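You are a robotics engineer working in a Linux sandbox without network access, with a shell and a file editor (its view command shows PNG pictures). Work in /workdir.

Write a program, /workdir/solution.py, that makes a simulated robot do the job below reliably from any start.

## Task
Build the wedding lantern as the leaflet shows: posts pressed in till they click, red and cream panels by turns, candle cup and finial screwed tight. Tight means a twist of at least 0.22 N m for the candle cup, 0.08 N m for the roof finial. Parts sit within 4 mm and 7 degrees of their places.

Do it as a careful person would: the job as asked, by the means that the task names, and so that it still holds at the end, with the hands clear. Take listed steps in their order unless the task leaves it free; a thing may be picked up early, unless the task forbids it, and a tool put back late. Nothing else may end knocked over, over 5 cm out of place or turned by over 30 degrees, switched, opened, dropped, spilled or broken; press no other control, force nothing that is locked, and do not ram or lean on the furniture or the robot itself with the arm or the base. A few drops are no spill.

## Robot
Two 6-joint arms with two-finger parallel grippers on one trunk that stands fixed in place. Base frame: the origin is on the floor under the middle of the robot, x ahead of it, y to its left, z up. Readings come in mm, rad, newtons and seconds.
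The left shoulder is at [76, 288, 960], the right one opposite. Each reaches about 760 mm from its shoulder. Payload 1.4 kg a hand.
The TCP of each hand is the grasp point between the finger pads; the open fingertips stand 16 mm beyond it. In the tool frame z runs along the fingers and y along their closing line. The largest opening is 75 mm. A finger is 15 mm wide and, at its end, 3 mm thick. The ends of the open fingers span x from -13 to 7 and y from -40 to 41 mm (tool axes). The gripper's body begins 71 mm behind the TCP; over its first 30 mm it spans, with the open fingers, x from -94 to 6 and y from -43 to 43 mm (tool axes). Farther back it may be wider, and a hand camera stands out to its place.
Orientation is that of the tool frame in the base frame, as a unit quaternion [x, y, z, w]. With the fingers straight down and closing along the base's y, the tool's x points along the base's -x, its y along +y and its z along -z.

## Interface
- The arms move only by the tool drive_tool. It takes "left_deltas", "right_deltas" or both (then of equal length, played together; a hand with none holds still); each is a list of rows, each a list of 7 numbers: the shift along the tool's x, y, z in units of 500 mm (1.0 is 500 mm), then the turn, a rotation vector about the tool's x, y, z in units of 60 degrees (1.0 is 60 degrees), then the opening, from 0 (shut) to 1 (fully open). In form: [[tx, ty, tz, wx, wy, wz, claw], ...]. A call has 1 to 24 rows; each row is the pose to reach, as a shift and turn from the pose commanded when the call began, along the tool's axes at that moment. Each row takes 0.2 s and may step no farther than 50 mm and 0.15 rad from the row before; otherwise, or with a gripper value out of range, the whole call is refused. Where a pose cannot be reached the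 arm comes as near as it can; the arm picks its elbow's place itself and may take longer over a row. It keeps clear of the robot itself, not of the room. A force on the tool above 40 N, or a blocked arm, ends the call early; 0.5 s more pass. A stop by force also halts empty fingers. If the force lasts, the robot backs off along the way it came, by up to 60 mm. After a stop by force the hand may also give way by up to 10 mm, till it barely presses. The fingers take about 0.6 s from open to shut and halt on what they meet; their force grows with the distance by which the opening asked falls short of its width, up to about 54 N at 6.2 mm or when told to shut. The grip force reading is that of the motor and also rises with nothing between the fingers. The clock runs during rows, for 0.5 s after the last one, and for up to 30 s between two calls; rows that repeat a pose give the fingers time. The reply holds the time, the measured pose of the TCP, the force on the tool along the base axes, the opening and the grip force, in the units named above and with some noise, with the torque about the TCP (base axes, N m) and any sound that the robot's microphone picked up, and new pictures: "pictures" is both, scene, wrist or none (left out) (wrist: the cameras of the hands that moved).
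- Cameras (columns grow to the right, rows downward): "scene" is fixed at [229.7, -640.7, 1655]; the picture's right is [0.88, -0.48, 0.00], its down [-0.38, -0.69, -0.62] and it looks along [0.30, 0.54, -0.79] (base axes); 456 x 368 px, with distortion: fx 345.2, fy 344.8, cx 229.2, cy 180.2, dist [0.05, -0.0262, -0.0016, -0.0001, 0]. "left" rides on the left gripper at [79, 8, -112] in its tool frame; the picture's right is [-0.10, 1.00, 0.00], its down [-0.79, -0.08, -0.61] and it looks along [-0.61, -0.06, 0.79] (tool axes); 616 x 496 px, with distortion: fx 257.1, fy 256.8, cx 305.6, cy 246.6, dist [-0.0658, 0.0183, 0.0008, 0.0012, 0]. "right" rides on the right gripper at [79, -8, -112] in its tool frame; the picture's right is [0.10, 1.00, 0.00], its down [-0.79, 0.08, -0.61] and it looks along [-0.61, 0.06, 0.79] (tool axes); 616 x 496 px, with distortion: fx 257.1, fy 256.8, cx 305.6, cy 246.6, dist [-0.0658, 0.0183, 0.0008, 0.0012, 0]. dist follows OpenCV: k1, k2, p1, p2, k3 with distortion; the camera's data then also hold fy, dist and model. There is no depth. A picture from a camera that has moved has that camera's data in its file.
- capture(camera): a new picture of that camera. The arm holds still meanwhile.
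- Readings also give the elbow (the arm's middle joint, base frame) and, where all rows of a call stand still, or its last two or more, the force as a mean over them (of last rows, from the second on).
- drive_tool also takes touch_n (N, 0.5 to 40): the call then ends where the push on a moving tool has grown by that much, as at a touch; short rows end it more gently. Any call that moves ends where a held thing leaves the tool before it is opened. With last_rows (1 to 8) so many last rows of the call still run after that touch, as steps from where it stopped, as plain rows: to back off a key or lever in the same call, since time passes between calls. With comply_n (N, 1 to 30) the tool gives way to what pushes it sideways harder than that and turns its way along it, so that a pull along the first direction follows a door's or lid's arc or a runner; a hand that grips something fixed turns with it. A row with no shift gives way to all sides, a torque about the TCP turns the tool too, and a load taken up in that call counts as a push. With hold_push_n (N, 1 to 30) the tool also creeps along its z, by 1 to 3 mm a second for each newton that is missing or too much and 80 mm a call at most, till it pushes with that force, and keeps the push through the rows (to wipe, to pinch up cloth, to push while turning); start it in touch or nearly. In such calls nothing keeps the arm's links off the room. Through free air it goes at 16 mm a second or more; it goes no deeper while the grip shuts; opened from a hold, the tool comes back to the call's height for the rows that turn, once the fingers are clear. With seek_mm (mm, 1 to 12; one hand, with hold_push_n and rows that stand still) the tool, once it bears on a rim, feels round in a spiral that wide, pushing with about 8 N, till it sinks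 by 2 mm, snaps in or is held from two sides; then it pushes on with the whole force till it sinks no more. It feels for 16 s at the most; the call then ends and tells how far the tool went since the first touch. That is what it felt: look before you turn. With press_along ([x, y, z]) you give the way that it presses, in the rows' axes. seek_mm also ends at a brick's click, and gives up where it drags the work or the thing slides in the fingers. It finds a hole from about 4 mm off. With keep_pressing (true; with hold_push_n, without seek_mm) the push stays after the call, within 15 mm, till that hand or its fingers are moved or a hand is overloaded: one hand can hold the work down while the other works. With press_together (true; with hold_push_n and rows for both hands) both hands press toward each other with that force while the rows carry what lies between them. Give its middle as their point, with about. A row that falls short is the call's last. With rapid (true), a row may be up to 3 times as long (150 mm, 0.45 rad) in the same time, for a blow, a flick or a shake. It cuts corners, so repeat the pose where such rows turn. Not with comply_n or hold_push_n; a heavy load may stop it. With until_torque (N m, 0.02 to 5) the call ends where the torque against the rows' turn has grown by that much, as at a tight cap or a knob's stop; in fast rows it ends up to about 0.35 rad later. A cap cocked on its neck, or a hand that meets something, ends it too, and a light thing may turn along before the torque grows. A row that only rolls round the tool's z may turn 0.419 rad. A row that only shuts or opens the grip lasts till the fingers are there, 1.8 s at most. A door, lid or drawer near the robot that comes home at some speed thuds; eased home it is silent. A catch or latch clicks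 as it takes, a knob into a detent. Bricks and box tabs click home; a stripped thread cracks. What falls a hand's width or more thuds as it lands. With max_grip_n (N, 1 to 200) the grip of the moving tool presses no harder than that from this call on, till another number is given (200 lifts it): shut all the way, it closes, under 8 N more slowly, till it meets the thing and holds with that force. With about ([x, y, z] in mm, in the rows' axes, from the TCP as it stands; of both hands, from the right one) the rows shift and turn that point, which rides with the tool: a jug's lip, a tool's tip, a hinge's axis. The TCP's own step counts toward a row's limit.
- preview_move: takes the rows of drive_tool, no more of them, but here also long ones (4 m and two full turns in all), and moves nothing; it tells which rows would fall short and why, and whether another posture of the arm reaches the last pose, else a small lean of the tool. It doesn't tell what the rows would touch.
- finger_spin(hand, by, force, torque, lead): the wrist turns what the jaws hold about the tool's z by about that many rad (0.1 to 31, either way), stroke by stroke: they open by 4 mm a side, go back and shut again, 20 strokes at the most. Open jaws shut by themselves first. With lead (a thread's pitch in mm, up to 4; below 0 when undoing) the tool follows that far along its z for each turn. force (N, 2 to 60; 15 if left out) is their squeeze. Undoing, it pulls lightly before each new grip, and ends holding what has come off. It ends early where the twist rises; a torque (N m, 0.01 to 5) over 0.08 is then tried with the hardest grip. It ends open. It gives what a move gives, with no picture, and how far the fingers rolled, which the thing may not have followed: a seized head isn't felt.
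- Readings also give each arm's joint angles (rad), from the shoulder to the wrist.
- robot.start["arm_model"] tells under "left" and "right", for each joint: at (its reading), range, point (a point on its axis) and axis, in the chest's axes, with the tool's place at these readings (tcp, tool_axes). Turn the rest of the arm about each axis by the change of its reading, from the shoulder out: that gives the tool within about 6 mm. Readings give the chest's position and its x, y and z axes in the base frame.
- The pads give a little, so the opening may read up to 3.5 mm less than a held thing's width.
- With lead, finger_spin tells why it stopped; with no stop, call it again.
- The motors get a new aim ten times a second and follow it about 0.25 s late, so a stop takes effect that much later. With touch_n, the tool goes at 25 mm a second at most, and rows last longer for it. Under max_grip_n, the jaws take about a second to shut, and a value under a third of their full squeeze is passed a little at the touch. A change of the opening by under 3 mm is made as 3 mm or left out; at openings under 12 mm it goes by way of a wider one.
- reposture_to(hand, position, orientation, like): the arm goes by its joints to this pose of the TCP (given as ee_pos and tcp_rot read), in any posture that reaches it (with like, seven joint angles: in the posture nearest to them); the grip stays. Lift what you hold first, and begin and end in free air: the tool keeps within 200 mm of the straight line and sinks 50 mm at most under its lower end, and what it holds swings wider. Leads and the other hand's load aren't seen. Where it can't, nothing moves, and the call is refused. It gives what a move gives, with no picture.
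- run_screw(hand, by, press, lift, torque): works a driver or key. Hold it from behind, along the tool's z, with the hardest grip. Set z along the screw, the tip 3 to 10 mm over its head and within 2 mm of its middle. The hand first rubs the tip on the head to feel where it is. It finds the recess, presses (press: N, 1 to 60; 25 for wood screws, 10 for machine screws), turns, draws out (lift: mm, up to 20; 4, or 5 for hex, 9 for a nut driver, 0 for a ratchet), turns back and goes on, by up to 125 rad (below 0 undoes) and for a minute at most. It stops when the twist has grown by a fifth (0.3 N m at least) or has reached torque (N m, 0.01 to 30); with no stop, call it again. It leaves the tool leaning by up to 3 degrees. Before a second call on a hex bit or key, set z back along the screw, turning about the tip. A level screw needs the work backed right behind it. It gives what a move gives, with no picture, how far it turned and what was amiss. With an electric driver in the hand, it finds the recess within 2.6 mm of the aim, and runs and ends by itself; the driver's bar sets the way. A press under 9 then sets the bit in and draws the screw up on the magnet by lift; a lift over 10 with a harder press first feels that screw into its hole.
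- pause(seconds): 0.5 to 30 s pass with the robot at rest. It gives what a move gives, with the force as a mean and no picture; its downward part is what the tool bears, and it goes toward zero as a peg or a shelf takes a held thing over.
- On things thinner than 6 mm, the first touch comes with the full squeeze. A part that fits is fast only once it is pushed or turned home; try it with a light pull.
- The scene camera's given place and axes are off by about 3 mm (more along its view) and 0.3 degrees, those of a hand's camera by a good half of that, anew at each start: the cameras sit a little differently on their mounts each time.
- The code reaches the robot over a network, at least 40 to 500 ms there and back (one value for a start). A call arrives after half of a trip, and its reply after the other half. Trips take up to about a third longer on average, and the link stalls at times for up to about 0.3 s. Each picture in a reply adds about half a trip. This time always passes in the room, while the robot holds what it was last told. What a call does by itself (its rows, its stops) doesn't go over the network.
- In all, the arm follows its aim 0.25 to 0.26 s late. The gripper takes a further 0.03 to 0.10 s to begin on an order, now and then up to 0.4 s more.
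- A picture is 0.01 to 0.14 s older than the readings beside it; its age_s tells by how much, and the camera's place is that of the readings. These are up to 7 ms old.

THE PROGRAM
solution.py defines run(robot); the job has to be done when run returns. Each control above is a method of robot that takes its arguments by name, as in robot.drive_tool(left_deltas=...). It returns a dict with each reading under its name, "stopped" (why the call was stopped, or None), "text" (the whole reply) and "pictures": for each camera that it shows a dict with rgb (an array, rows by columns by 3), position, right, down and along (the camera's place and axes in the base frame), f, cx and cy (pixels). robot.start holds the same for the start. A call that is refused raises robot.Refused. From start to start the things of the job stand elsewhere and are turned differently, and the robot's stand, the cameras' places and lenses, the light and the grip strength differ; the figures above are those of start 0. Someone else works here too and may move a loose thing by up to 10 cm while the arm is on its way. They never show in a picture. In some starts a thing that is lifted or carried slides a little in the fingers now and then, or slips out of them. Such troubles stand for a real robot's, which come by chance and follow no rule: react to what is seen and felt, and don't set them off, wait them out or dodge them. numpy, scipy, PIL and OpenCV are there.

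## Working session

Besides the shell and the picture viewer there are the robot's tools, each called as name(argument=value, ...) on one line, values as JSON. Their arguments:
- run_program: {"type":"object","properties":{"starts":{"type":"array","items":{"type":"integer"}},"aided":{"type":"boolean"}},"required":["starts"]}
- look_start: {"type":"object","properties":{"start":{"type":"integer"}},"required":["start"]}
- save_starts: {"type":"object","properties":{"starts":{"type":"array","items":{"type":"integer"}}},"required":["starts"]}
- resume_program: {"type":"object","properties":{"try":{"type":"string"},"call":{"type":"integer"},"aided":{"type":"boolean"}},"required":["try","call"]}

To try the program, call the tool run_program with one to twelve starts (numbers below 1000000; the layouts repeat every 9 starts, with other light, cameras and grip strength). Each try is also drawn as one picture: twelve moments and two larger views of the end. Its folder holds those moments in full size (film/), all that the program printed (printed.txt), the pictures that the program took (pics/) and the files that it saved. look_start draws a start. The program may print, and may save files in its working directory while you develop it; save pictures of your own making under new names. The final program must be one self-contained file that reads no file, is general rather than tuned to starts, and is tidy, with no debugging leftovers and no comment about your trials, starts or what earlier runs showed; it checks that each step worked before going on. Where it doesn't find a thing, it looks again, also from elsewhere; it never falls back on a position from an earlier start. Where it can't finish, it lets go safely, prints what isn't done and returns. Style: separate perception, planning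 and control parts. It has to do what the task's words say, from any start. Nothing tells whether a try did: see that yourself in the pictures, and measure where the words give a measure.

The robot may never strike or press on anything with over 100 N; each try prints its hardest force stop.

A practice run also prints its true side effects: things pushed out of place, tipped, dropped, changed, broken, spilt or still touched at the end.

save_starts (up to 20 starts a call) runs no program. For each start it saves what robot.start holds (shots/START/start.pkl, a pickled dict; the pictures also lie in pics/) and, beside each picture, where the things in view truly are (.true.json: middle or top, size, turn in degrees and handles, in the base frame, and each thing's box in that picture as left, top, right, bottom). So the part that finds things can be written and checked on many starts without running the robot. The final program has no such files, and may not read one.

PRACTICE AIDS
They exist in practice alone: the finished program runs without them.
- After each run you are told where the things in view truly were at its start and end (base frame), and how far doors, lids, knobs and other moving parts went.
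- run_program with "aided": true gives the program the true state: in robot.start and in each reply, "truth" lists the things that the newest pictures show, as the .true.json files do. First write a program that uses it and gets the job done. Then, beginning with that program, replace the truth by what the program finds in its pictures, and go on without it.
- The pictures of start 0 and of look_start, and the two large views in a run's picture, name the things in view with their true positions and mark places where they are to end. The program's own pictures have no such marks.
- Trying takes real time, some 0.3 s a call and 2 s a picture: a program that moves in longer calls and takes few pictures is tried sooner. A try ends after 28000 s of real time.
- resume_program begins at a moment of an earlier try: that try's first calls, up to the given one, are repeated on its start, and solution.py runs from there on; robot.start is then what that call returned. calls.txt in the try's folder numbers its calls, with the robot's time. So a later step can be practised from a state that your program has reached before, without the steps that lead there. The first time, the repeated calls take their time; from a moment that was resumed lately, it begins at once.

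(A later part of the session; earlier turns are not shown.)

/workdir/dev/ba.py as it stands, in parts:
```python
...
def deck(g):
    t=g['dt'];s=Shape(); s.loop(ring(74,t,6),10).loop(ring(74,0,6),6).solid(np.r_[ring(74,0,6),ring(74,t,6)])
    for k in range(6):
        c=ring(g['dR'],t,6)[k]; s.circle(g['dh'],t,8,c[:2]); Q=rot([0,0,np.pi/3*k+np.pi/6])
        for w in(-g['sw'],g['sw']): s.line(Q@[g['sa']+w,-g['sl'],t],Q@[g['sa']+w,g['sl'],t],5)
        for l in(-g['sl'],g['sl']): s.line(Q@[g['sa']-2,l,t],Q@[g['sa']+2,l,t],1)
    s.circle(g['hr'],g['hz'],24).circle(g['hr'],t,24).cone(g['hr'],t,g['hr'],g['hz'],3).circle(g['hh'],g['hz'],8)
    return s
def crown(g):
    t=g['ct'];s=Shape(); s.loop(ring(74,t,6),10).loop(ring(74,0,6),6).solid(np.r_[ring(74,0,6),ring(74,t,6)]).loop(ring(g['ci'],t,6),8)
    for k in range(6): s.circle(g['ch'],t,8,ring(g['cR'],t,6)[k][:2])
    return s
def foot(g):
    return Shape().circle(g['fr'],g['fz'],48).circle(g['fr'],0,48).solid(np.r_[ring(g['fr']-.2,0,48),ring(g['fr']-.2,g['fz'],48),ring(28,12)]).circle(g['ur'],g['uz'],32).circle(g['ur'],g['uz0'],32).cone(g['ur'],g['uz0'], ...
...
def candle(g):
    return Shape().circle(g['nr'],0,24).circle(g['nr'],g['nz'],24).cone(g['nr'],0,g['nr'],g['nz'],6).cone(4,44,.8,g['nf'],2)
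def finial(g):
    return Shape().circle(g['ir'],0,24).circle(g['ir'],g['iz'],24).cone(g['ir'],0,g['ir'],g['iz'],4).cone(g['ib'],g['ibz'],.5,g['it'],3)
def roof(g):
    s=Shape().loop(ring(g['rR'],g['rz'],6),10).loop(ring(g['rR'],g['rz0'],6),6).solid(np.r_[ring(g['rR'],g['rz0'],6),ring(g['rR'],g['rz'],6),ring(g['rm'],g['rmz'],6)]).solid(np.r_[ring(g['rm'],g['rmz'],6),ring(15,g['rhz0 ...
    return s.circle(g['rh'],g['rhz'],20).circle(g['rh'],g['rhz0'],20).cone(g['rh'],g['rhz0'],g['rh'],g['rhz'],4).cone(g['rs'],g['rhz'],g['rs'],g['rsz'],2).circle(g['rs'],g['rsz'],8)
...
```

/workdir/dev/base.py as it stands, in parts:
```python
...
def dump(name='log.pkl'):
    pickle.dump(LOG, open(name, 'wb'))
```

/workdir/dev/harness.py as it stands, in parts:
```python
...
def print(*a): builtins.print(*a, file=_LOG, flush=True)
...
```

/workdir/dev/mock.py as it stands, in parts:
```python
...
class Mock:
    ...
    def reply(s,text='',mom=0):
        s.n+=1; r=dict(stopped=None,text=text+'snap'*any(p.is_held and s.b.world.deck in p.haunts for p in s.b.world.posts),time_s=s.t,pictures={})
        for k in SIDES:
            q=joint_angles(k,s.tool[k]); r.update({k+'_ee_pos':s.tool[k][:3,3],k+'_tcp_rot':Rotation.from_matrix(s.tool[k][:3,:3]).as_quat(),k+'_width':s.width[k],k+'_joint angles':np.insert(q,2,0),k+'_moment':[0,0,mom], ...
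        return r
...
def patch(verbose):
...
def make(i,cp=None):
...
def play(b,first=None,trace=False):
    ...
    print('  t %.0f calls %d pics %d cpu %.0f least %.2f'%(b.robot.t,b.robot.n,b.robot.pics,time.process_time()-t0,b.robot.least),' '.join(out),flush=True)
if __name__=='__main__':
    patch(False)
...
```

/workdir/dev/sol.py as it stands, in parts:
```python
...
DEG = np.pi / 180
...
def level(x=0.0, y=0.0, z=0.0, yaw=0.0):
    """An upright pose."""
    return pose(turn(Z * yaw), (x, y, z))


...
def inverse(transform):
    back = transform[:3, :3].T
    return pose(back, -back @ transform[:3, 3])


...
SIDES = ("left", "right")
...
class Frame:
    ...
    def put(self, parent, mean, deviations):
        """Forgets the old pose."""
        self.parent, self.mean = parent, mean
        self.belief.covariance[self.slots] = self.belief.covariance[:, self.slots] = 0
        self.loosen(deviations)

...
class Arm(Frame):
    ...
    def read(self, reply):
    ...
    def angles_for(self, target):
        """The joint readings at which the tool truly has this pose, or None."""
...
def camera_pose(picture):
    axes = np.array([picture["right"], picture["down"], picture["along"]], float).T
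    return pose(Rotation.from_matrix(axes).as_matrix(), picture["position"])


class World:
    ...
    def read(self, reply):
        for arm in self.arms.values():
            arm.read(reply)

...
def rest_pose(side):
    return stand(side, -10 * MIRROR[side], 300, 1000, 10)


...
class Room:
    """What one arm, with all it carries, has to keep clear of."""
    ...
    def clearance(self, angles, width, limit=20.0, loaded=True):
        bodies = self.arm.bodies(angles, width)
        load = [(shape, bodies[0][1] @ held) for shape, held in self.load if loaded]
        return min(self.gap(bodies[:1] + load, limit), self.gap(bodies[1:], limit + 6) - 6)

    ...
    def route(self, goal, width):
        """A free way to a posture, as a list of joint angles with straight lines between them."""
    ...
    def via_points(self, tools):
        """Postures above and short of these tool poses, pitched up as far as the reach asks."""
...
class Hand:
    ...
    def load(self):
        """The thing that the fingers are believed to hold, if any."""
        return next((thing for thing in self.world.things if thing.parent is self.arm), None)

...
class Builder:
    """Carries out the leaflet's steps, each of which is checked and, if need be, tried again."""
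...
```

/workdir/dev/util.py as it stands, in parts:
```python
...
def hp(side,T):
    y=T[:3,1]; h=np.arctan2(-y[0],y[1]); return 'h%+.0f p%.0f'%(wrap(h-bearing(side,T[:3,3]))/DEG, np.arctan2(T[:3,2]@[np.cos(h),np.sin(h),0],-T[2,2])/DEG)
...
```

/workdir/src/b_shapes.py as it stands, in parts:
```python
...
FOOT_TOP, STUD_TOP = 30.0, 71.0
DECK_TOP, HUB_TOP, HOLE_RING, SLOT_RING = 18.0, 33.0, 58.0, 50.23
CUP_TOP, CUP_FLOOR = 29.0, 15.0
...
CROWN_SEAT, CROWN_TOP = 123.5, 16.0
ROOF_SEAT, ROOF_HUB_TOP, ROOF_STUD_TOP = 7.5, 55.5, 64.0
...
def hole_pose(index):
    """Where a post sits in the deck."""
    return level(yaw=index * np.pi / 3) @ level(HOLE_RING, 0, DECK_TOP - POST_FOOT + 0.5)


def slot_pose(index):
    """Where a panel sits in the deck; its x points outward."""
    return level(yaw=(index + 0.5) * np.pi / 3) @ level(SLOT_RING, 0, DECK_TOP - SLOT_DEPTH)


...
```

run_program(starts=[104,105,106,107,108,109,110,111,112,113,114,115])

```text
start 104: the program ran to its end; ended at 1551 s after 993 calls; force stops 0; side effects: none; picture: runs/037_start104/film.png
truly, at the start (base frame, mm): lantern deck middle [565.0, 73.0, 756.0], turned -109.0 degrees; battery candle middle [462.0, -116.0, 768.0], turned -118.0 degrees; wedding panel middle [441.0, -232.0, 803.0], turned -101.0 degrees; blossom panel middle [410.0, -391.0, 803.0], turned -101.0 degrees; wedding panel middle [431.0, -285.0, 803.0], turned -101.0 degrees; blossom panel middle [400.0, -444.0, 803.0], turned -101.0 degrees; wedding panel middle [420.0, -338.0, 803.0], turned -101.0 degrees; blossom panel middle [389.0, -497.0, 803.0], turned -101.0 degrees; lantern crown middle [635.0, 277.0, 748.0], turned -89.0 degrees; lantern roof middle [792.0, 138.0, 772.0], turned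 -109.0 degrees; candle cup middle [513.0, -51.0, 754.0], turned -86.0 degrees; lantern post middle [511.0, -245.0, 818.0], turned -101.0 degrees; lantern post middle [500.0, -298.0, 818.0], turned -101.0 degrees; lantern post middle [490.0, -351.0, 818.0], turned -101.0 degrees; lantern post middle [480.0, -404.0, 818.0], turned -101.0 degrees; lantern post middle [469.0, -457.0, 818.0], turned -101.0 degrees
truly, at the end (base frame, mm): lantern deck middle [492.0, -109.0, 786.0], turned -154.0 degrees; battery candle middle [491.0, -108.0, 846.0], turned -122.0 degrees; blossom panel middle [514.0, -154.0, 833.0], turned -64.0 degrees; wedding panel middle [462.0, -153.0, 833.0], turned -124.0 degrees; blossom panel middle [522.0, -65.0, 833.0], turned -124.0 degrees; wedding panel middle [472.0, -67.0, 833.0], turned -64.0 degrees; blossom panel middle [442.0, -106.0, 833.0], turned -4.0 degrees; lantern crown middle [492.0, -109.0, 901.0], turned -155.0 degrees; lantern roof middle [492.0, -109.0, 933.0], turned -157.0 degrees; candle cup middle [492.0, -109.0, 817.0], turned -113.0 degrees; lantern post middle [544.0, -84.0, 841.0], turned -55.0 degrees; lantern post middle [540.0, -142.0, 841.0], turned -84.0 degrees; lantern post middle [496.0, -51.0, 841.0], turned -64.0 degrees; lantern post middle [487.0, -167.0, 841.0], turned -64.0 degrees; lantern post middle [444.0, -76.0, 841.0], turned -54.0 degrees; lantern post middle [440.0, -134.0, 841.0], turned -45.0 degrees
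the finial: the place of the finial is out of reach
the finial: the place of the finial is out of reach
The lantern is built.

start 105: the program ran to its end; ended at 1515 s after 907 calls; force stops 0; side effects: none; picture: runs/037_start105/film.png
truly, at the start (base frame, mm): lantern deck middle [530.0, 160.0, 756.0], turned -100.0 degrees; battery candle middle [463.0, -132.0, 768.0], turned -93.0 degrees; wedding panel middle [467.0, -233.0, 803.0], turned -100.0 degrees; blossom panel middle [439.0, -393.0, 803.0], turned -100.0 degrees; wedding panel middle [457.0, -287.0, 803.0], turned -100.0 degrees; blossom panel middle [430.0, -446.0, 803.0], turned -100.0 degrees; wedding panel middle [448.0, -340.0, 803.0], turned -100.0 degrees; blossom panel middle [420.0, -499.0, 803.0], turned -100.0 degrees; lantern crown middle [551.0, 350.0, 748.0], turned -101.0 degrees; lantern roof middle [714.0, 213.0, 772.0], turned -92.0 degrees; candle cup middle [491.0, 22.0, 754.0], turned -110.0 degrees; lantern post middle [537.0, -246.0, 818.0], turned -100.0 degrees; lantern post middle [527.0, -299.0, 818.0], turned -100.0 degrees; lantern post middle [518.0, -352.0, 818.0], turned -100.0 degrees; lantern post middle [509.0, -405.0, 818.0], turned -100.0 degrees; lantern post middle [500.0, -459.0, 818.0], turned -100.0 degrees
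truly, at the end (base frame, mm): lantern deck middle [476.0, -93.0, 786.0], turned -93.0 degrees; wedding panel middle [523.0, -96.0, 833.0], turned -3.0 degrees; blossom panel middle [498.0, -137.0, 833.0], turned -63.0 degrees; wedding panel middle [448.0, -135.0, 833.0], turned -123.0 degrees; blossom panel middle [425.0, -90.0, 833.0], turned -3.0 degrees; lantern crown middle [476.0, -93.0, 901.0], turned -154.0 degrees; lantern roof middle [476.0, -93.0, 933.0], turned -156.0 degrees; candle cup middle [476.0, -93.0, 817.0], turned -139.0 degrees; lantern post middle [524.0, -125.0, 841.0], turned -84.0 degrees; lantern post middle [472.0, -151.0, 841.0], turned -73.0 degrees; lantern post middle [427.0, -61.0, 841.0], turned -43.0 degrees; lantern post middle [424.0, -119.0, 841.0], turned -44.0 degrees; roof finial middle [476.0, -93.0, 974.0], turned -50.0 degrees; panel rack middle [471.0, -371.0, 753.0], turned -100.0 degrees; lantern foot middle [476.0, -93.0, 776.0], turned -97.0 degrees
red panel 3: the red panel 3 doesn't go in
The lantern is built.

start 106: the program ran to its end; ended at 1706 s after 921 calls; force stops 0; side effects: none; picture: runs/037_start106/film.png
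truly, at the start (base frame, mm): lantern deck middle [505.0, 165.0, 756.0], turned -95.0 degrees; battery candle middle [466.0, -32.0, 768.0], turned -92.0 degrees; wedding panel middle [530.0, -177.0, 803.0], turned -116.0 degrees; blossom panel middle [459.0, -322.0, 803.0], turned -116.0 degrees; wedding panel middle [506.0, -225.0, 803.0], turned -116.0 degrees; blossom panel middle [436.0, -371.0, 803.0], turned -116.0 degrees; wedding panel middle [483.0, -274.0, 803.0], turned -116.0 degrees; blossom panel middle [412.0, -420.0, 803.0], turned -116.0 degrees; lantern crown middle [512.0, 353.0, 748.0], turned -99.0 degrees; lantern roof middle [685.0, 207.0, 772.0], turned -94.0 degrees; candle cup middle [464.0, 31.0, 754.0], turned -70.0 degrees; lantern post middle [594.0, -207.0, 818.0], turned -116.0 degrees; lantern post middle [570.0, -256.0, 818.0], turned -116.0 degrees; lantern post middle [547.0, -305.0, 818.0], turned -116.0 degrees; lantern post middle [523.0, -353.0, 818.0], turned -116.0 degrees; lantern post middle [500.0, -402.0, 818.0], turned -116.0 degrees
truly, at the end (base frame, mm): lantern deck middle [468.0, -43.0, 786.0], turned -86.0 degrees; wedding panel middle [521.0, -39.0, 833.0], turned 4.0 degrees; blossom panel middle [496.0, -84.0, 833.0], turned -56.0 degrees; wedding panel middle [446.0, -88.0, 833.0], turned -115.0 degrees; blossom panel middle [421.0, -46.0, 833.0], turned 4.0 degrees; lantern crown middle [468.0, -43.0, 901.0], turned -147.0 degrees; lantern roof middle [468.0, -43.0, 933.0], turned -149.0 degrees; candle cup middle [469.0, -43.0, 817.0], turned -123.0 degrees; lantern post middle [520.0, -68.0, 841.0], turned -95.0 degrees; lantern post middle [472.0, -101.0, 841.0], turned -85.0 degrees; lantern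 post middle [416.0, -18.0, 841.0], turned -56.0 degrees; lantern post middle [420.0, -76.0, 841.0], turned -67.0 degrees; roof finial middle [468.0, -43.0, 974.0], turned -77.0 degrees; panel rack middle [496.0, -310.0, 753.0], turned -116.0 degrees; lantern foot middle [469.0, -43.0, 776.0], turned -95.0 degrees
bringing the lantern within reach: the finial isn't where it was
post 2: the post 2 doesn't go in
The lantern is built.

start 107: the program ran to its end; ended at 1630 s after 920 calls; force stops 0; side effects: none; picture: runs/037_start107/film.png
truly, at the start (base frame, mm): lantern deck middle [491.0, 201.0, 756.0], turned -94.0 degrees; battery candle middle [461.0, -7.0, 768.0], turned -109.0 degrees; wedding panel middle [502.0, -159.0, 803.0], turned -93.0 degrees; blossom panel middle [492.0, -321.0, 803.0], turned -93.0 degrees; wedding panel middle [498.0, -213.0, 803.0], turned -93.0 degrees; blossom panel middle [489.0, -375.0, 803.0], turned -93.0 degrees; wedding panel middle [495.0, -267.0, 803.0], turned -93.0 degrees; blossom panel middle [485.0, -429.0, 803.0], turned -93.0 degrees; lantern crown middle [529.0, 404.0, 748.0], turned -90.0 degrees; lantern roof middle [742.0, 285.0, 772.0], turned -64.0 degrees; candle cup middle [476.0, 74.0, 754.0], turned -81.0 degrees; lantern post middle [572.0, -163.0, 818.0], turned -93.0 degrees; lantern post middle [569.0, -217.0, 818.0], turned -93.0 degrees; lantern post middle [566.0, -271.0, 818.0], turned -93.0 degrees; lantern post middle [563.0, -325.0, 818.0], turned -93.0 degrees; lantern post middle [560.0, -379.0, 818.0], turned -93.0 degrees
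truly, at the end (base frame, mm): lantern deck middle [456.0, -39.0, 786.0], turned -88.0 degrees; wedding panel middle [506.0, -37.0, 833.0], turned 2.0 degrees; blossom panel middle [482.0, -81.0, 833.0], turned -58.0 degrees; wedding panel middle [432.0, -83.0, 833.0], turned -118.0 degrees; blossom panel middle [480.0, 6.0, 833.0], turned -118.0 degrees; blossom panel middle [409.0, -40.0, 833.0], turned 2.0 degrees; lantern crown middle [456.0, -39.0, 901.0], turned -149.0 degrees; lantern roof middle [456.0, -39.0, 933.0], turned -91.0 degrees; candle cup middle [456.0, -38.0, 817.0], turned -95.0 degrees; lantern post middle [507.0, -66.0, 841.0], turned -68.0 degrees; lantern post middle [405.0, -11.0, 841.0], turned -48.0 degrees; lantern post middle [458.0, -97.0, 841.0], turned -58.0 degrees; lantern post middle [407.0, -69.0, 841.0], turned -44.0 degrees; roof finial middle [456.0, -39.0, 974.0], turned -55.0 degrees; panel rack middle [521.0, -296.0, 753.0], turned -93.0 degrees; lantern foot middle [456.0, -38.0, 776.0], turned -92.0 degrees
the candle: the candle doesn't go in
The lantern is built.

start 108: the program ran to its end; ended at 1675 s after 967 calls; force stops 0; side effects: none; picture: runs/037_start108/film.png
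truly, at the start (base frame, mm): lantern deck middle [533.0, 154.0, 756.0], turned -98.0 degrees; battery candle middle [460.0, -56.0, 768.0], turned -119.0 degrees; wedding panel middle [477.0, -225.0, 803.0], turned -90.0 degrees; blossom panel middle [476.0, -387.0, 803.0], turned -90.0 degrees; wedding panel middle [477.0, -279.0, 803.0], turned -90.0 degrees; blossom panel middle [476.0, -441.0, 803.0], turned -90.0 degrees; wedding panel middle [476.0, -333.0, 803.0], turned -90.0 degrees; blossom panel middle [475.0, -495.0, 803.0], turned -90.0 degrees; lantern crown middle [661.0, 361.0, 748.0], turned -98.0 degrees; lantern roof middle [696.0, 180.0, 772.0], turned -96.0 degrees; candle cup middle [493.0, 36.0, 754.0], turned -108.0 degrees; lantern post middle [548.0, -226.0, 818.0], turned -90.0 degrees; lantern post middle [548.0, -280.0, 818.0], turned -90.0 degrees; lantern post middle [547.0, -334.0, 818.0], turned -90.0 degrees; lantern post middle [547.0, -388.0, 818.0], turned -90.0 degrees; lantern post middle [547.0, -442.0, 818.0], turned -90.0 degrees
truly, at the end (base frame, mm): lantern deck middle [495.0, -87.0, 786.0], turned -96.0 degrees; blossom panel middle [517.0, -136.0, 833.0], turned -66.0 degrees; wedding panel middle [464.0, -130.0, 833.0], turned -126.0 degrees; blossom panel middle [527.0, -44.0, 833.0], turned -126.0 degrees; wedding panel middle [477.0, -44.0, 833.0], turned -66.0 degrees; blossom panel middle [442.0, -82.0, 833.0], turned -6.0 degrees; lantern crown middle [496.0, -87.0, 901.0], turned -157.0 degrees; lantern roof middle [496.0, -87.0, 933.0], turned -159.0 degrees; candle cup middle [495.0, -88.0, 817.0], turned -139.0 degrees; lantern post middle [548.0, -64.0, 841.0], turned -57.0 degrees; lantern post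 middle [502.0, -30.0, 841.0], turned -56.0 degrees; lantern post middle [542.0, -121.0, 841.0], turned -66.0 degrees; lantern post middle [449.0, -53.0, 841.0], turned -46.0 degrees; lantern post middle [489.0, -145.0, 841.0], turned -46.0 degrees; lantern post middle [442.0, -111.0, 841.0], turned -47.0 degrees; roof finial middle [496.0, -87.0, 974.0], turned -77.0 degrees
post 2: the post 2 doesn't go in
the crown: the foot isn't where it was
The lantern is built.

start 109: the program ran to its end; ended at 1545 s after 980 calls; force stops 0; side effects: none; picture: runs/037_start109/film.png
truly, at the start (base frame, mm): lantern deck middle [561.0, 153.0, 756.0], turned -98.0 degrees; battery candle middle [491.0, -55.0, 768.0], turned -98.0 degrees; wedding panel middle [497.0, -194.0, 803.0], turned -103.0 degrees; blossom panel middle [461.0, -351.0, 803.0], turned -103.0 degrees; wedding panel middle [485.0, -246.0, 803.0], turned -103.0 degrees; blossom panel middle [449.0, -404.0, 803.0], turned -103.0 degrees; wedding panel middle [473.0, -299.0, 803.0], turned -103.0 degrees; blossom panel middle [436.0, -457.0, 803.0], turned -103.0 degrees; lantern crown middle [623.0, 361.0, 748.0], turned -122.0 degrees; lantern roof middle [719.0, 133.0, 772.0], turned -97.0 degrees; candle cup middle [482.0, 8.0, 754.0], turned -101.0 degrees; lantern post middle [567.0, -210.0, 818.0], turned -103.0 degrees; lantern post middle [554.0, -262.0, 818.0], turned -103.0 degrees; lantern post middle [542.0, -315.0, 818.0], turned -103.0 degrees; lantern post middle [530.0, -367.0, 818.0], turned -103.0 degrees; lantern post middle [518.0, -420.0, 818.0], turned -103.0 degrees
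truly, at the end (base frame, mm): lantern deck middle [488.0, -90.0, 786.0], turned -93.0 degrees; wedding panel middle [538.0, -92.0, 833.0], turned -3.0 degrees; blossom panel middle [511.0, -134.0, 833.0], turned -63.0 degrees; wedding panel middle [463.0, -129.0, 833.0], turned -123.0 degrees; blossom panel middle [514.0, -50.0, 833.0], turned -123.0 degrees; wedding panel middle [465.0, -45.0, 833.0], turned -63.0 degrees; blossom panel middle [438.0, -87.0, 833.0], turned -3.0 degrees; lantern crown middle [488.0, -90.0, 901.0], turned 146.0 degrees; lantern roof middle [488.0, -90.0, 933.0], turned -156.0 degrees; candle cup middle [488.0, -89.0, 817.0], turned -113.0 degrees; lantern post middle [540.0, -63.0, 841.0], turned -62.0 degrees; lantern post middle [537.0, -121.0, 841.0], turned -93.0 degrees; lantern post middle [491.0, -32.0, 841.0], turned -73.0 degrees; lantern post middle [485.0, -147.0, 841.0], turned -73.0 degrees; lantern post middle [440.0, -58.0, 841.0], turned -63.0 degrees; lantern post middle [437.0, -116.0, 841.0], turned -53.0 degrees
cream panel 1: the cream panel 1 doesn't go in
cream panel 1: the cream panel 1 doesn't go in
The lantern is built.

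start 110: the program ran to its end; ended at 1441 s after 925 calls; force stops 0; side effects: none; picture: runs/037_start110/film.png
truly, at the start (base frame, mm): lantern deck middle [486.0, 120.0, 756.0], turned -97.0 degrees; battery candle middle [584.0, 36.0, 768.0], turned -113.0 degrees; wedding panel middle [440.0, -194.0, 803.0], turned -91.0 degrees; blossom panel middle [439.0, -356.0, 803.0], turned -91.0 degrees; wedding panel middle [440.0, -248.0, 803.0], turned -91.0 degrees; blossom panel middle [438.0, -410.0, 803.0], turned -91.0 degrees; wedding panel middle [439.0, -302.0, 803.0], turned -91.0 degrees; blossom panel middle [438.0, -464.0, 803.0], turned -91.0 degrees; lantern crown middle [529.0, 313.0, 748.0], turned -109.0 degrees; lantern roof middle [686.0, 192.0, 772.0], turned -99.0 degrees; candle cup middle [424.0, 10.0, 754.0], turned -104.0 degrees; lantern post middle [511.0, -194.0, 818.0], turned -91.0 degrees; lantern post middle [511.0, -248.0, 818.0], turned -91.0 degrees; lantern post middle [510.0, -302.0, 818.0], turned -91.0 degrees; lantern post middle [510.0, -356.0, 818.0], turned -91.0 degrees; lantern post middle [509.0, -410.0, 818.0], turned -91.0 degrees
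truly, at the end (base frame, mm): lantern deck middle [454.0, -61.0, 786.0], turned -153.0 degrees; wedding panel middle [504.0, -63.0, 833.0], turned -2.0 degrees; blossom panel middle [478.0, -108.0, 833.0], turned -63.0 degrees; wedding panel middle [427.0, -102.0, 833.0], turned -123.0 degrees; blossom panel middle [407.0, -58.0, 833.0], turned -3.0 degrees; lantern crown middle [454.0, -61.0, 901.0], turned -154.0 degrees; lantern roof middle [454.0, -61.0, 933.0], turned -156.0 degrees; lantern post middle [456.0, -3.0, 841.0], turned -53.0 degrees; lantern post middle [502.0, -92.0, 841.0], turned -72.0 degrees; lantern post middle [405.0, -30.0, 841.0], turned -42.0 degrees; lantern post middle [451.0, -119.0, 841.0], turned -53.0 degrees; lantern post middle [402.0, -88.0, 841.0], turned -43.0 degrees; roof finial middle [454.0, -61.0, 974.0], turned -99.0 degrees; panel rack middle [467.0, -329.0, 753.0], turned -91.0 degrees; lantern foot middle [453.0, -60.0, 776.0], turned -104.0 degrees
the candle: the candle doesn't go in
The lantern is built.

start 111: the program ran to its end; ended at 1688 s after 919 calls; force stops 0; side effects: none; picture: runs/037_start111/film.png
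truly, at the start (base frame, mm): lantern deck middle [499.0, 119.0, 756.0], turned -108.0 degrees; battery candle middle [461.0, -57.0, 768.0], turned -100.0 degrees; wedding panel middle [548.0, -308.0, 803.0], turned -122.0 degrees; blossom panel middle [463.0, -446.0, 803.0], turned -122.0 degrees; wedding panel middle [520.0, -354.0, 803.0], turned -122.0 degrees; blossom panel middle [434.0, -492.0, 803.0], turned -122.0 degrees; wedding panel middle [491.0, -400.0, 803.0], turned -122.0 degrees; blossom panel middle [406.0, -538.0, 803.0], turned -122.0 degrees; lantern crown middle [535.0, 305.0, 748.0], turned -93.0 degrees; lantern roof middle [685.0, 157.0, 772.0], turned -100.0 degrees; candle cup middle [465.0, -1.0, 754.0], turned -86.0 degrees; lantern post middle [608.0, -346.0, 818.0], turned -122.0 degrees; lantern post middle [580.0, -391.0, 818.0], turned -122.0 degrees; lantern post middle [552.0, -437.0, 818.0], turned -122.0 degrees; lantern post middle [523.0, -483.0, 818.0], turned -122.0 degrees; lantern post middle [495.0, -529.0, 818.0], turned -122.0 degrees
truly, at the end (base frame, mm): lantern deck middle [496.0, -101.0, 786.0], turned -151.0 degrees; wedding panel middle [546.0, -102.0, 833.0], turned -1.0 degrees; blossom panel middle [520.0, -144.0, 833.0], turned -61.0 degrees; wedding panel middle [471.0, -141.0, 833.0], turned -121.0 degrees; blossom panel middle [522.0, -58.0, 833.0], turned -121.0 degrees; wedding panel middle [474.0, -59.0, 833.0], turned -61.0 degrees; blossom panel middle [445.0, -100.0, 833.0], turned -1.0 degrees; lantern crown middle [496.0, -101.0, 901.0], turned -152.0 degrees; lantern roof middle [496.0, -101.0, 933.0], turned -155.0 degrees; lantern post middle [547.0, -73.0, 841.0], turned -111.0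 degrees; lantern post middle [545.0, -131.0, 841.0], turned -91.0 degrees; lantern post middle [497.0, -43.0, 841.0], turned -72.0 degrees; lantern post middle [494.0, -159.0, 841.0], turned -91.0 degrees; lantern post middle [446.0, -70.0, 841.0], turned -60.0 degrees; lantern post middle [445.0, -128.0, 841.0], turned -61.0 degrees; roof finial middle [496.0, -101.0, 974.0], turned -51.0 degrees
red panel 1: the red panel 1 doesn't go in
The lantern is built.

start 112: the program ran to its end; ended at 1614 s after 979 calls; force stops 0; side effects: none; picture: runs/037_start112/film.png
truly, at the start (base frame, mm): lantern deck middle [506.0, 119.0, 756.0], turned -87.0 degrees; battery candle middle [453.0, -72.0, 768.0], turned -114.0 degrees; wedding panel middle [482.0, -224.0, 803.0], turned -111.0 degrees; blossom panel middle [424.0, -375.0, 803.0], turned -111.0 degrees; wedding panel middle [462.0, -275.0, 803.0], turned -111.0 degrees; blossom panel middle [404.0, -426.0, 803.0], turned -111.0 degrees; wedding panel middle [443.0, -325.0, 803.0], turned -111.0 degrees; blossom panel middle [385.0, -476.0, 803.0], turned -111.0 degrees; lantern crown middle [546.0, 323.0, 748.0], turned -112.0 degrees; lantern roof middle [722.0, 147.0, 772.0], turned -76.0 degrees; candle cup middle [461.0, -2.0, 754.0], turned -83.0 degrees; lantern post middle [548.0, -250.0, 818.0], turned -111.0 degrees; lantern post middle [529.0, -300.0, 818.0], turned -111.0 degrees; lantern post middle [509.0, -350.0, 818.0], turned -111.0 degrees; lantern post middle [490.0, -401.0, 818.0], turned -111.0 degrees; lantern post middle [471.0, -451.0, 818.0], turned -111.0 degrees
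truly, at the end (base frame, mm): lantern deck middle [468.0, -66.0, 786.0], turned -90.0 degrees; wedding panel middle [518.0, -66.0, 833.0], turned 0.0 degrees; blossom panel middle [495.0, -111.0, 833.0], turned -60.0 degrees; wedding panel middle [443.0, -110.0, 833.0], turned -120.0 degrees; blossom panel middle [494.0, -23.0, 833.0], turned -120.0 degrees; wedding panel middle [442.0, -20.0, 833.0], turned -60.0 degrees; blossom panel middle [418.0, -66.0, 833.0], turned 0.0 degrees; lantern crown middle [468.0, -66.0, 901.0], turned -151.0 degrees; lantern roof middle [468.0, -66.0, 933.0], turned -93.0 degrees; candle cup middle [468.0, -66.0, 817.0], turned -106.0 degrees; lantern post middle [519.0, -37.0, 841.0], turned -60.0 degrees; lantern post middle [519.0, -95.0, 841.0], turned -89.0 degrees; lantern post middle [468.0, -8.0, 841.0], turned -70.0 degrees; lantern post middle [468.0, -124.0, 841.0], turned -81.0 degrees; lantern post middle [418.0, -37.0, 841.0], turned -60.0 degrees; lantern post middle [418.0, -95.0, 841.0], turned -79.0 degrees
post 3: the post 3 doesn't go in
red panel 3: the red panel 3 doesn't go in
the finial: stopped in row 11 (right hand): the held thing left the tool; the commanded pose is now the measured one
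The lantern is built.

start 113: the program ran to its end; ended at 1639 s after 952 calls; force stops 0; side effects: none; picture: runs/037_start113/film.png
truly, at the start (base frame, mm): lantern deck middle [565.0, 73.0, 756.0], turned -109.0 degrees; battery candle middle [462.0, -116.0, 768.0], turned -118.0 degrees; wedding panel middle [441.0, -232.0, 803.0], turned -101.0 degrees; blossom panel middle [410.0, -391.0, 803.0], turned -101.0 degrees; wedding panel middle [431.0, -285.0, 803.0], turned -101.0 degrees; blossom panel middle [400.0, -444.0, 803.0], turned -101.0 degrees; wedding panel middle [420.0, -338.0, 803.0], turned -101.0 degrees; blossom panel middle [389.0, -497.0, 803.0], turned -101.0 degrees; lantern crown middle [635.0, 277.0, 748.0], turned -89.0 degrees; lantern roof middle [792.0, 138.0, 772.0], turned -109.0 degrees; candle cup middle [513.0, -51.0, 754.0], turned -86.0 degrees; lantern post middle [511.0, -245.0, 818.0], turned -101.0 degrees; lantern post middle [500.0, -298.0, 818.0], turned -101.0 degrees; lantern post middle [490.0, -351.0, 818.0], turned -101.0 degrees; lantern post middle [480.0, -404.0, 818.0], turned -101.0 degrees; lantern post middle [469.0, -457.0, 818.0], turned -101.0 degrees
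truly, at the end (base frame, mm): lantern deck middle [495.0, -110.0, 786.0], turned -160.0 degrees; wedding panel middle [547.0, -119.0, 833.0], turned -10.0 degrees; blossom panel middle [512.0, -157.0, 833.0], turned -70.0 degrees; wedding panel middle [462.0, -149.0, 833.0], turned -130.0 degrees; blossom panel middle [442.0, -101.0, 833.0], turned -10.0 degrees; lantern crown middle [495.0, -110.0, 901.0], turned -161.0 degrees; lantern roof middle [495.0, -110.0, 933.0], turned -163.0 degrees; lantern post middle [539.0, -148.0, 841.0], turned -70.0 degrees; lantern post middle [450.0, -73.0, 841.0], turned -50.0 degrees; lantern post middle [485.0, -167.0, 841.0], turned -69.0 degrees; lantern post middle [440.0, -130.0, 841.0], turned -51.0 degrees; roof finial middle [495.0, -110.0, 974.0], turned -43.0 degrees; panel rack middle [443.0, -370.0, 753.0], turned -101.0 degrees; lantern foot middle [495.0, -109.0, 776.0], turned -107.0 degrees
red panel 3: the red panel 3 doesn't go in
The lantern is built.

start 114: the program ran to its end; ended at 1328 s after 732 calls; force stops 0; side effects: none; picture: runs/037_start114/film.png
truly, at the start (base frame, mm): lantern deck middle [530.0, 160.0, 756.0], turned -100.0 degrees; battery candle middle [463.0, -132.0, 768.0], turned -93.0 degrees; wedding panel middle [467.0, -233.0, 803.0], turned -100.0 degrees; blossom panel middle [439.0, -393.0, 803.0], turned -100.0 degrees; wedding panel middle [458.0, -287.0, 803.0], turned -100.0 degrees; blossom panel middle [430.0, -446.0, 803.0], turned -100.0 degrees; wedding panel middle [448.0, -340.0, 803.0], turned -100.0 degrees; blossom panel middle [420.0, -499.0, 803.0], turned -100.0 degrees; lantern crown middle [551.0, 350.0, 748.0], turned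 -101.0 degrees; lantern roof middle [714.0, 213.0, 772.0], turned -92.0 degrees; candle cup middle [491.0, 22.0, 754.0], turned -110.0 degrees; lantern post middle [537.0, -246.0, 818.0], turned -100.0 degrees; lantern post middle [527.0, -299.0, 818.0], turned -100.0 degrees; lantern post middle [518.0, -352.0, 818.0], turned -100.0 degrees; lantern post middle [509.0, -405.0, 818.0], turned -100.0 degrees; lantern post middle [500.0, -458.0, 818.0], turned -100.0 degrees
truly, at the end (base frame, mm): lantern deck middle [477.0, -94.0, 786.0], turned -94.0 degrees; wedding panel middle [530.0, -98.0, 833.0], turned -4.0 degrees; blossom panel middle [500.0, -142.0, 833.0], turned -64.0 degrees; wedding panel middle [449.0, -136.0, 833.0], turned -124.0 degrees; blossom panel middle [505.0, -53.0, 833.0], turned -124.0 degrees; wedding panel middle [454.0, -47.0, 833.0], turned -64.0 degrees; blossom panel middle [427.0, -90.0, 833.0], turned -4.0 degrees; lantern crown middle [477.0, -95.0, 901.0], turned -154.0 degrees; lantern roof middle [477.0, -95.0, 933.0], turned -154.0 degrees; candle cup middle [478.0, -95.0, 817.0], turned -140.0 degrees; lantern post middle [529.0, -69.0, 841.0], turned -64.0 degrees; lantern post middle [525.0, -127.0, 841.0], turned -84.0 degrees; lantern post middle [473.0, -152.0, 841.0], turned -74.0 degrees; lantern post middle [429.0, -62.0, 841.0], turned -44.0 degrees; lantern post middle [425.0, -120.0, 841.0], turned -44.0 degrees; roof finial middle [488.0, 98.0, 757.0], turned -54.0 degrees
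the candle: the candle doesn't go in
the finial: there is no free way for the arm
the finial: there is no free way for the arm
the finial: there is no free way for the arm
the finial: there is no free way for the arm
the finial: there is no free way for the arm
the finial: there is no free way for the arm
the finial: there is no free way for the arm
the finial: there is no free way for the arm
the finial: there is no free way for the arm
the finial: there is no free way for the arm
the finial: there is no free way for the arm
the finial: there is no free way for the arm
the finial: there is no free way for the arm
the finial: there is no free way for the arm
the finial: there is no free way for the arm
the finial: there is no free way for the arm
Not done: the finial

start 115: the program ran to its end; ended at 1441 s after 884 calls; force stops 0; side effects: none; picture: runs/037_start115/film.png
truly, at the start (base frame, mm): lantern deck middle [505.0, 165.0, 756.0], turned -95.0 degrees; battery candle middle [466.0, -32.0, 768.0], turned -92.0 degrees; wedding panel middle [530.0, -177.0, 803.0], turned -116.0 degrees; blossom panel middle [459.0, -322.0, 803.0], turned -116.0 degrees; wedding panel middle [506.0, -225.0, 803.0], turned -116.0 degrees; blossom panel middle [436.0, -371.0, 803.0], turned -116.0 degrees; wedding panel middle [483.0, -274.0, 803.0], turned -116.0 degrees; blossom panel middle [412.0, -420.0, 803.0], turned -116.0 degrees; lantern crown middle [512.0, 353.0, 748.0], turned -99.0 degrees; lantern roof middle [685.0, 207.0, 772.0], turned -94.0 degrees; candle cup middle [464.0, 31.0, 754.0], turned -70.0 degrees; lantern post middle [594.0, -207.0, 818.0], turned -116.0 degrees; lantern post middle [570.0, -256.0, 818.0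], turned -116.0 degrees; lantern post middle [547.0, -305.0, 818.0], turned -116.0 degrees; lantern post middle [523.0, -353.0, 818.0], turned -116.0 degrees; lantern post middle [500.0, -402.0, 818.0], turned -116.0 degrees
truly, at the end (base frame, mm): lantern deck middle [472.0, -51.0, 786.0], turned -87.0 degrees; wedding panel middle [447.0, -98.0, 833.0], turned -117.0 degrees; blossom panel middle [501.0, -96.0, 833.0], turned -57.0 degrees; blossom panel middle [494.0, -6.0, 833.0], turned -117.0 degrees; wedding panel middle [443.0, -6.0, 833.0], turned -57.0 degrees; blossom panel middle [421.0, -53.0, 833.0], turned 3.0 degrees; lantern crown middle [472.0, -51.0, 901.0], turned -148.0 degrees; lantern roof middle [472.0, -51.0, 933.0], turned -150.0 degrees; candle cup middle [472.0, -50.0, 817.0], turned -126.0 degrees; lantern post middle [520.0, -19.0, 841.0], turned -78.0 degrees; lantern post middle [523.0, -77.0, 841.0], turned -96.0 degrees; lantern post middle [469.0, 7.0, 841.0], turned -87.0 degrees; lantern post middle [475.0, -109.0, 841.0], turned -87.0 degrees; lantern post middle [420.0, -25.0, 841.0], turned -57.0 degrees; lantern post middle [423.0, -82.0, 841.0], turned -67.0 degrees; roof finial middle [472.0, -51.0, 974.0], turned -67.0 degrees
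post 6: the post 6 doesn't go in
The lantern is built.
```

View /workdir/runs/037_start114/film.png

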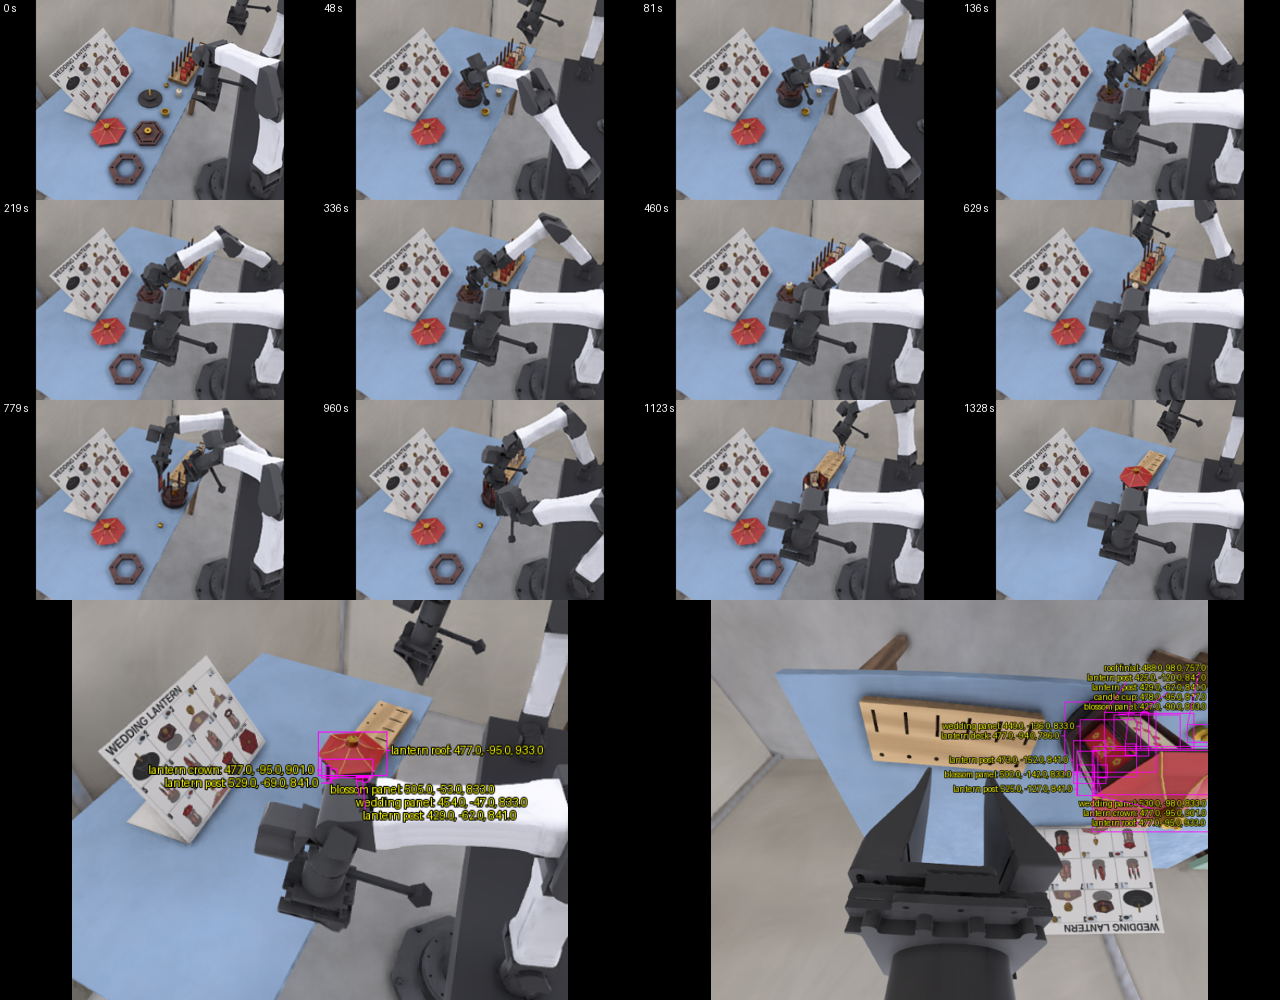

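```bash
cp /workdir/solution.py /workdir/solution_037.py.bak; cd /workdir/runs/037_start114; ls . film; tail -14 calls.txt | cut -c1-260; ls pics | sort -n | tail -8
```

```text
.:
calls.txt
film
film.png
pics
printed.txt
solution.py

film:
00_0s.png
01_48s.png
02_81s.png
03_136s.png
04_219s.png
05_336s.png
06_460s.png
07_629s.png
08_779s.png
09_960s.png
10_1123s.png
11_1328s.png
719 1271.4 s drive_tool
720 1272.5 s drive_tool
721 1274.3 s drive_tool
722 1275.2 s drive_tool
723 1276.3 s drive_tool
724 1278.1 s drive_tool
725 1279.8 s drive_tool
726 1280.8 s drive_tool
727 1281.9 s drive_tool
728 1290.2 s drive_tool
729 1291.2 s drive_tool
730 1292.3 s drive_tool
731 1323.5 s drive_tool
732 1327.7 s drive_tool
785_left.json
785_left.png
786_right.json
786_right.png
789_left.json
789_left.png
790_right.json
790_right.png
```

```bash
cd /workdir/dev; cat > t63.py <<'EOF'
from mock import *
patch(False); Builder.ATTEMPTS=4
def state(dx=0):
    b=make(6); w=b.world; r=b.robot; z=np.zeros(6)
    w.belief.frames[0].mean=level(dx)
    for a in w.arms.values(): a.mean[:24]=0
    w.foot.put(None,level(477,-94,740),z); w.deck.put(w.foot,level(z=FOOT_TOP,yaw=-94*DEG),z); w.cup.put(w.deck,level(z=HUB_TOP),z); w.candle.put(w.cup,level(z=CUP_FLOOR),z)
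    for k in range(6): w.posts[k].put(w.deck,hole_pose(k),z); w.panels[k].put(w.deck,slot_pose(k),z)
    w.crown.put(w.deck,level(z=CROWN_SEAT),z); w.roof.put(w.crown,level(z=ROOF_SEAT),z); w.finial.put(None,level(488,98,740),z)
    for k,n in (('left',789),('right',790)):
        T=camera_pose(json.load(open(f'/workdir/runs/037_start114/pics/{n}_{k}.json')))@inverse(w.cameras[k].mean)
        r.tool[k]=b.hands[k].aim=T; r.width[k]=b.hands[k].opening=46 if k=='left' else 21
    w.read(r.reply()); return b
if __name__=='__main__':
  for dx in (0,12):
    b=state(dx); w=b.world
    for k in SIDES:
        room=Room(w,k); a=w.arms[k]
        print(k,a.place,hp(k,a.pose),a.angles,'clear',room.clearance(a.angles,a.width,40),'rest',room.clearance(a.angles_for(rest_pose(k)),a.width,40))
        try: print(len(room.route(a.angles_for(rest_pose(k)),a.width)))
        except Stuck as e: print(e)
    play(b,'the finial',True)
EOF
timeout 500 python3 t63.py; python3 - <<EOF
from PIL import Image
ims=[Image.open(f'/workdir/runs/037_start114/pics/{n}.png').rotate(180) for n in ('789_left','790_right')]
W=sum(i.width for i in ims); o=Image.new('RGB',(W,ims[0].height)); x=0
for i in ims: o.paste(i,(x,0)); x+=i.width
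o.save('/workdir/view/a.png')
EOF
```

```text
left [480.36 -92.37 993.05] h-4 p59 [ 0.74  0.49  1.48  0.15  1.5  -0.05] clear 18.92006460805362 rest 40
3
right [ 411.42 -152.8   986.17] h+23 p58 [ 0.21 -0.17  2.24  0.14  1.06 -0.29] clear 25.3699538804174 rest 40
2
  t 270 calls 151 pics 17 cpu 3 least 0.23 264/9
left [492.36 -92.37 993.05] h-5 p59 [ 0.74  0.49  1.48  0.15  1.5  -0.05] clear 17.95306386483003 rest 40
2
right [ 423.42 -152.8   986.17] h+23 p58 [ 0.21 -0.17  2.24  0.14  1.06 -0.29] clear 25.369953880417455 rest 40
2
  t 269 calls 150 pics 17 cpu 3 least 0.17 263/9
```

View /workdir/view/a.png

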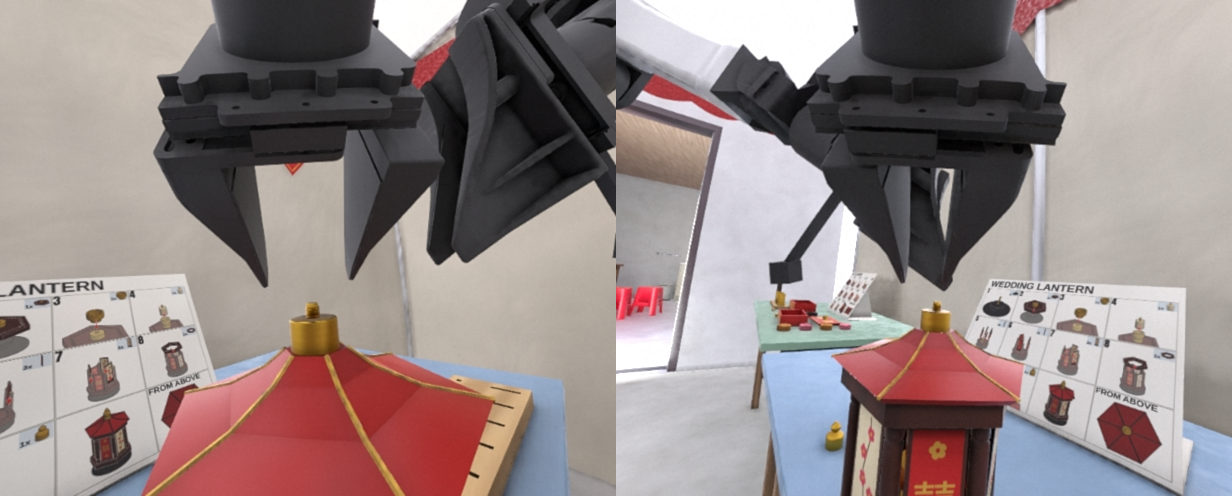

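```bash
cd /workdir/dev; cat > t64.py <<'EOF'
from t63 import *
rg=np.random.default_rng(0)
for n in range(30):
    b=state(rg.uniform(-5,15)); w=b.world
    for a in w.arms.values(): a.mean[:6]=np.clip(rg.normal(size=6),-2,2)*np.array([1.2,1,1,3,2,2.5])*DEG*(1 if a.side=='right' else .2)
    o=[]
    for k in SIDES:
        room=Room(w,k); a=w.arms[k]; o+=[k,round(room.clearance(a.angles,a.width,40))]
        try: o+=[len(room.route(a.angles_for(rest_pose(k)),a.width))]
        except Stuck as e: o+=['STUCK',a.place,len(room.via_points([a.pose]))]
    print(n,*o,flush=True)
EOF
timeout 550 python3 t64.py
```

```text
0 left 13 2 right 13 2
1 left 19 2 right 28 2
2 left 20 2 right 23 2
3 left 12 3 right 24 2
4 left 19 2 right 30 2
5 left 13 2 right 13 2
6 left 20 2 right 22 2
7 left 17 2 right 35 2
8 left 20 2 right 27 2
9 left 18 3 right 19 2
10 left 16 3 right 23 2
11 left 20 2 right 20 2
12 left 21 2 right 25 2
13 left 17 3 right 20 2
14 left 19 3 right 27 2
15 left 18 2 right 32 2
16 left 15 3 right 15 2
17 left 15 3 right 17 2
18 left 25 2 right 31 2
19 left 19 2 right 19 2
20 left 18 2 right 33 2
21 left 14 2 right 14 2
22 left 21 2 right 24 2
23 left 21 2 right 24 2
24 left 15 2 right 15 2
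25 left 19 2 right 23 2
26 left 16 3 right 36 2
27 left 19 3 right 28 2
28 left 18 2 right 26 2
29 left 16 2 right 16 2
```

```bash
cd /workdir; cat > solution.py <<'EOF'
import pickle
def run(robot):
    print(robot.start['text'])
    pickle.dump(robot.start, open('st.pkl','wb'))
    raise SystemError('probe only')
EOF
```

```text
(no output)
```

resume_program(try="037_start114", call=730)

```text
start 114: the program crashed; ended at 1292 s after 0 calls; force stops 0; side effects: none; picture: runs/038_start114/film.png
truly, at the start (base frame, mm): lantern deck middle [530.0, 160.0, 756.0], turned -100.0 degrees; battery candle middle [463.0, -132.0, 768.0], turned -93.0 degrees; wedding panel middle [467.0, -233.0, 803.0], turned -100.0 degrees; blossom panel middle [439.0, -393.0, 803.0], turned -100.0 degrees; wedding panel middle [458.0, -287.0, 803.0], turned -100.0 degrees; blossom panel middle [430.0, -446.0, 803.0], turned -100.0 degrees; wedding panel middle [448.0, -340.0, 803.0], turned -100.0 degrees; blossom panel middle [420.0, -499.0, 803.0], turned -100.0 degrees; lantern crown middle [551.0, 350.0, 748.0], turned -101.0 degrees; lantern roof middle [714.0, 213.0, 772.0], turned -92.0 degrees; candle cup middle [491.0, 22.0, 754.0], turned -110.0 degrees; lantern post middle [537.0, -246.0, 818.0], turned -100.0 degrees; lantern post middle [527.0, -299.0, 818.0], turned -100.0 degrees; lantern post middle [518.0, -352.0, 818.0], turned -100.0 degrees; lantern post middle [509.0, -405.0, 818.0], turned -100.0 degrees; lantern post middle [500.0, -458.0, 818.0], turned -100.0 degrees
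truly, at the end (base frame, mm): lantern deck middle [477.0, -94.0, 786.0], turned -94.0 degrees; battery candle middle [478.0, -94.0, 846.0], turned -86.0 degrees; wedding panel middle [530.0, -98.0, 833.0], turned -4.0 degrees; blossom panel middle [500.0, -142.0, 833.0], turned -64.0 degrees; wedding panel middle [449.0, -136.0, 833.0], turned -124.0 degrees; blossom panel middle [505.0, -53.0, 833.0], turned -124.0 degrees; wedding panel middle [454.0, -47.0, 833.0], turned -64.0 degrees; blossom panel middle [427.0, -90.0, 833.0], turned -4.0 degrees; lantern crown middle [477.0, -95.0, 901.0], turned -154.0 degrees; lantern roof middle [477.0, -95.0, 933.0], turned -154.0 degrees; candle cup middle [478.0, -95.0, 817.0], turned -140.0 degrees; lantern post middle [529.0, -69.0, 841.0], turned -64.0 degrees; lantern post middle [525.0, -127.0, 841.0], turned -84.0 degrees; lantern post middle [481.0, -36.0, 841.0], turned -54.0 degrees; lantern post middle [473.0, -152.0, 841.0], turned -74.0 degrees; lantern post middle [429.0, -62.0, 841.0], turned -44.0 degrees
time_s: 1292.3
left_ee_pos: [366.8, 355.3, 997.9]
left_tcp_rot: [-0.071, 0.994, 0.02, 0.084]
left_wrist_force: [-0.1, -0.3, -1.4]
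left_mean force: [0.43, -0.02, 0.55]
left_moment: [-0.05, 0.0, -0.04]
left_width: 45.8
left_grasp_force: 0.0
left_joint angles: [-0.162, 0.162, 0.0, 1.562, 1.244, 1.595, -0.023]
left_elbow: [122.0, 310.0, 1220.9]
right_ee_pos: [410.8, -152.6, 985.9]
right_tcp_rot: [-0.324, 0.81, 0.208, 0.443]
right_wrist_force: [3.0, -1.0, 1.3]
right_mean force: [2.35, -0.28, 0.26]
right_moment: [0.05, 0.03, -0.01]
right_width: 40.0
right_grasp_force: 0.0
right_joint angles: [0.213, -0.173, 0.0, 2.248, 0.134, 1.063, -0.288]
right_elbow: [35.0, -304.9, 1220.0]
right joints allow a turn about the tool's z of: [2.443, -1.745]
chest position: [-0.0, -0.0, 959.9]
chest axes: [[1.0, 0.0, 0.0], [0.0, 1.0, 0.0], [0.0, 0.0, 1.0]]
Traceback (most recent call last):
  File "solution.py", line 5, in run
    raise SystemError('probe only')
SystemError: probe only
```

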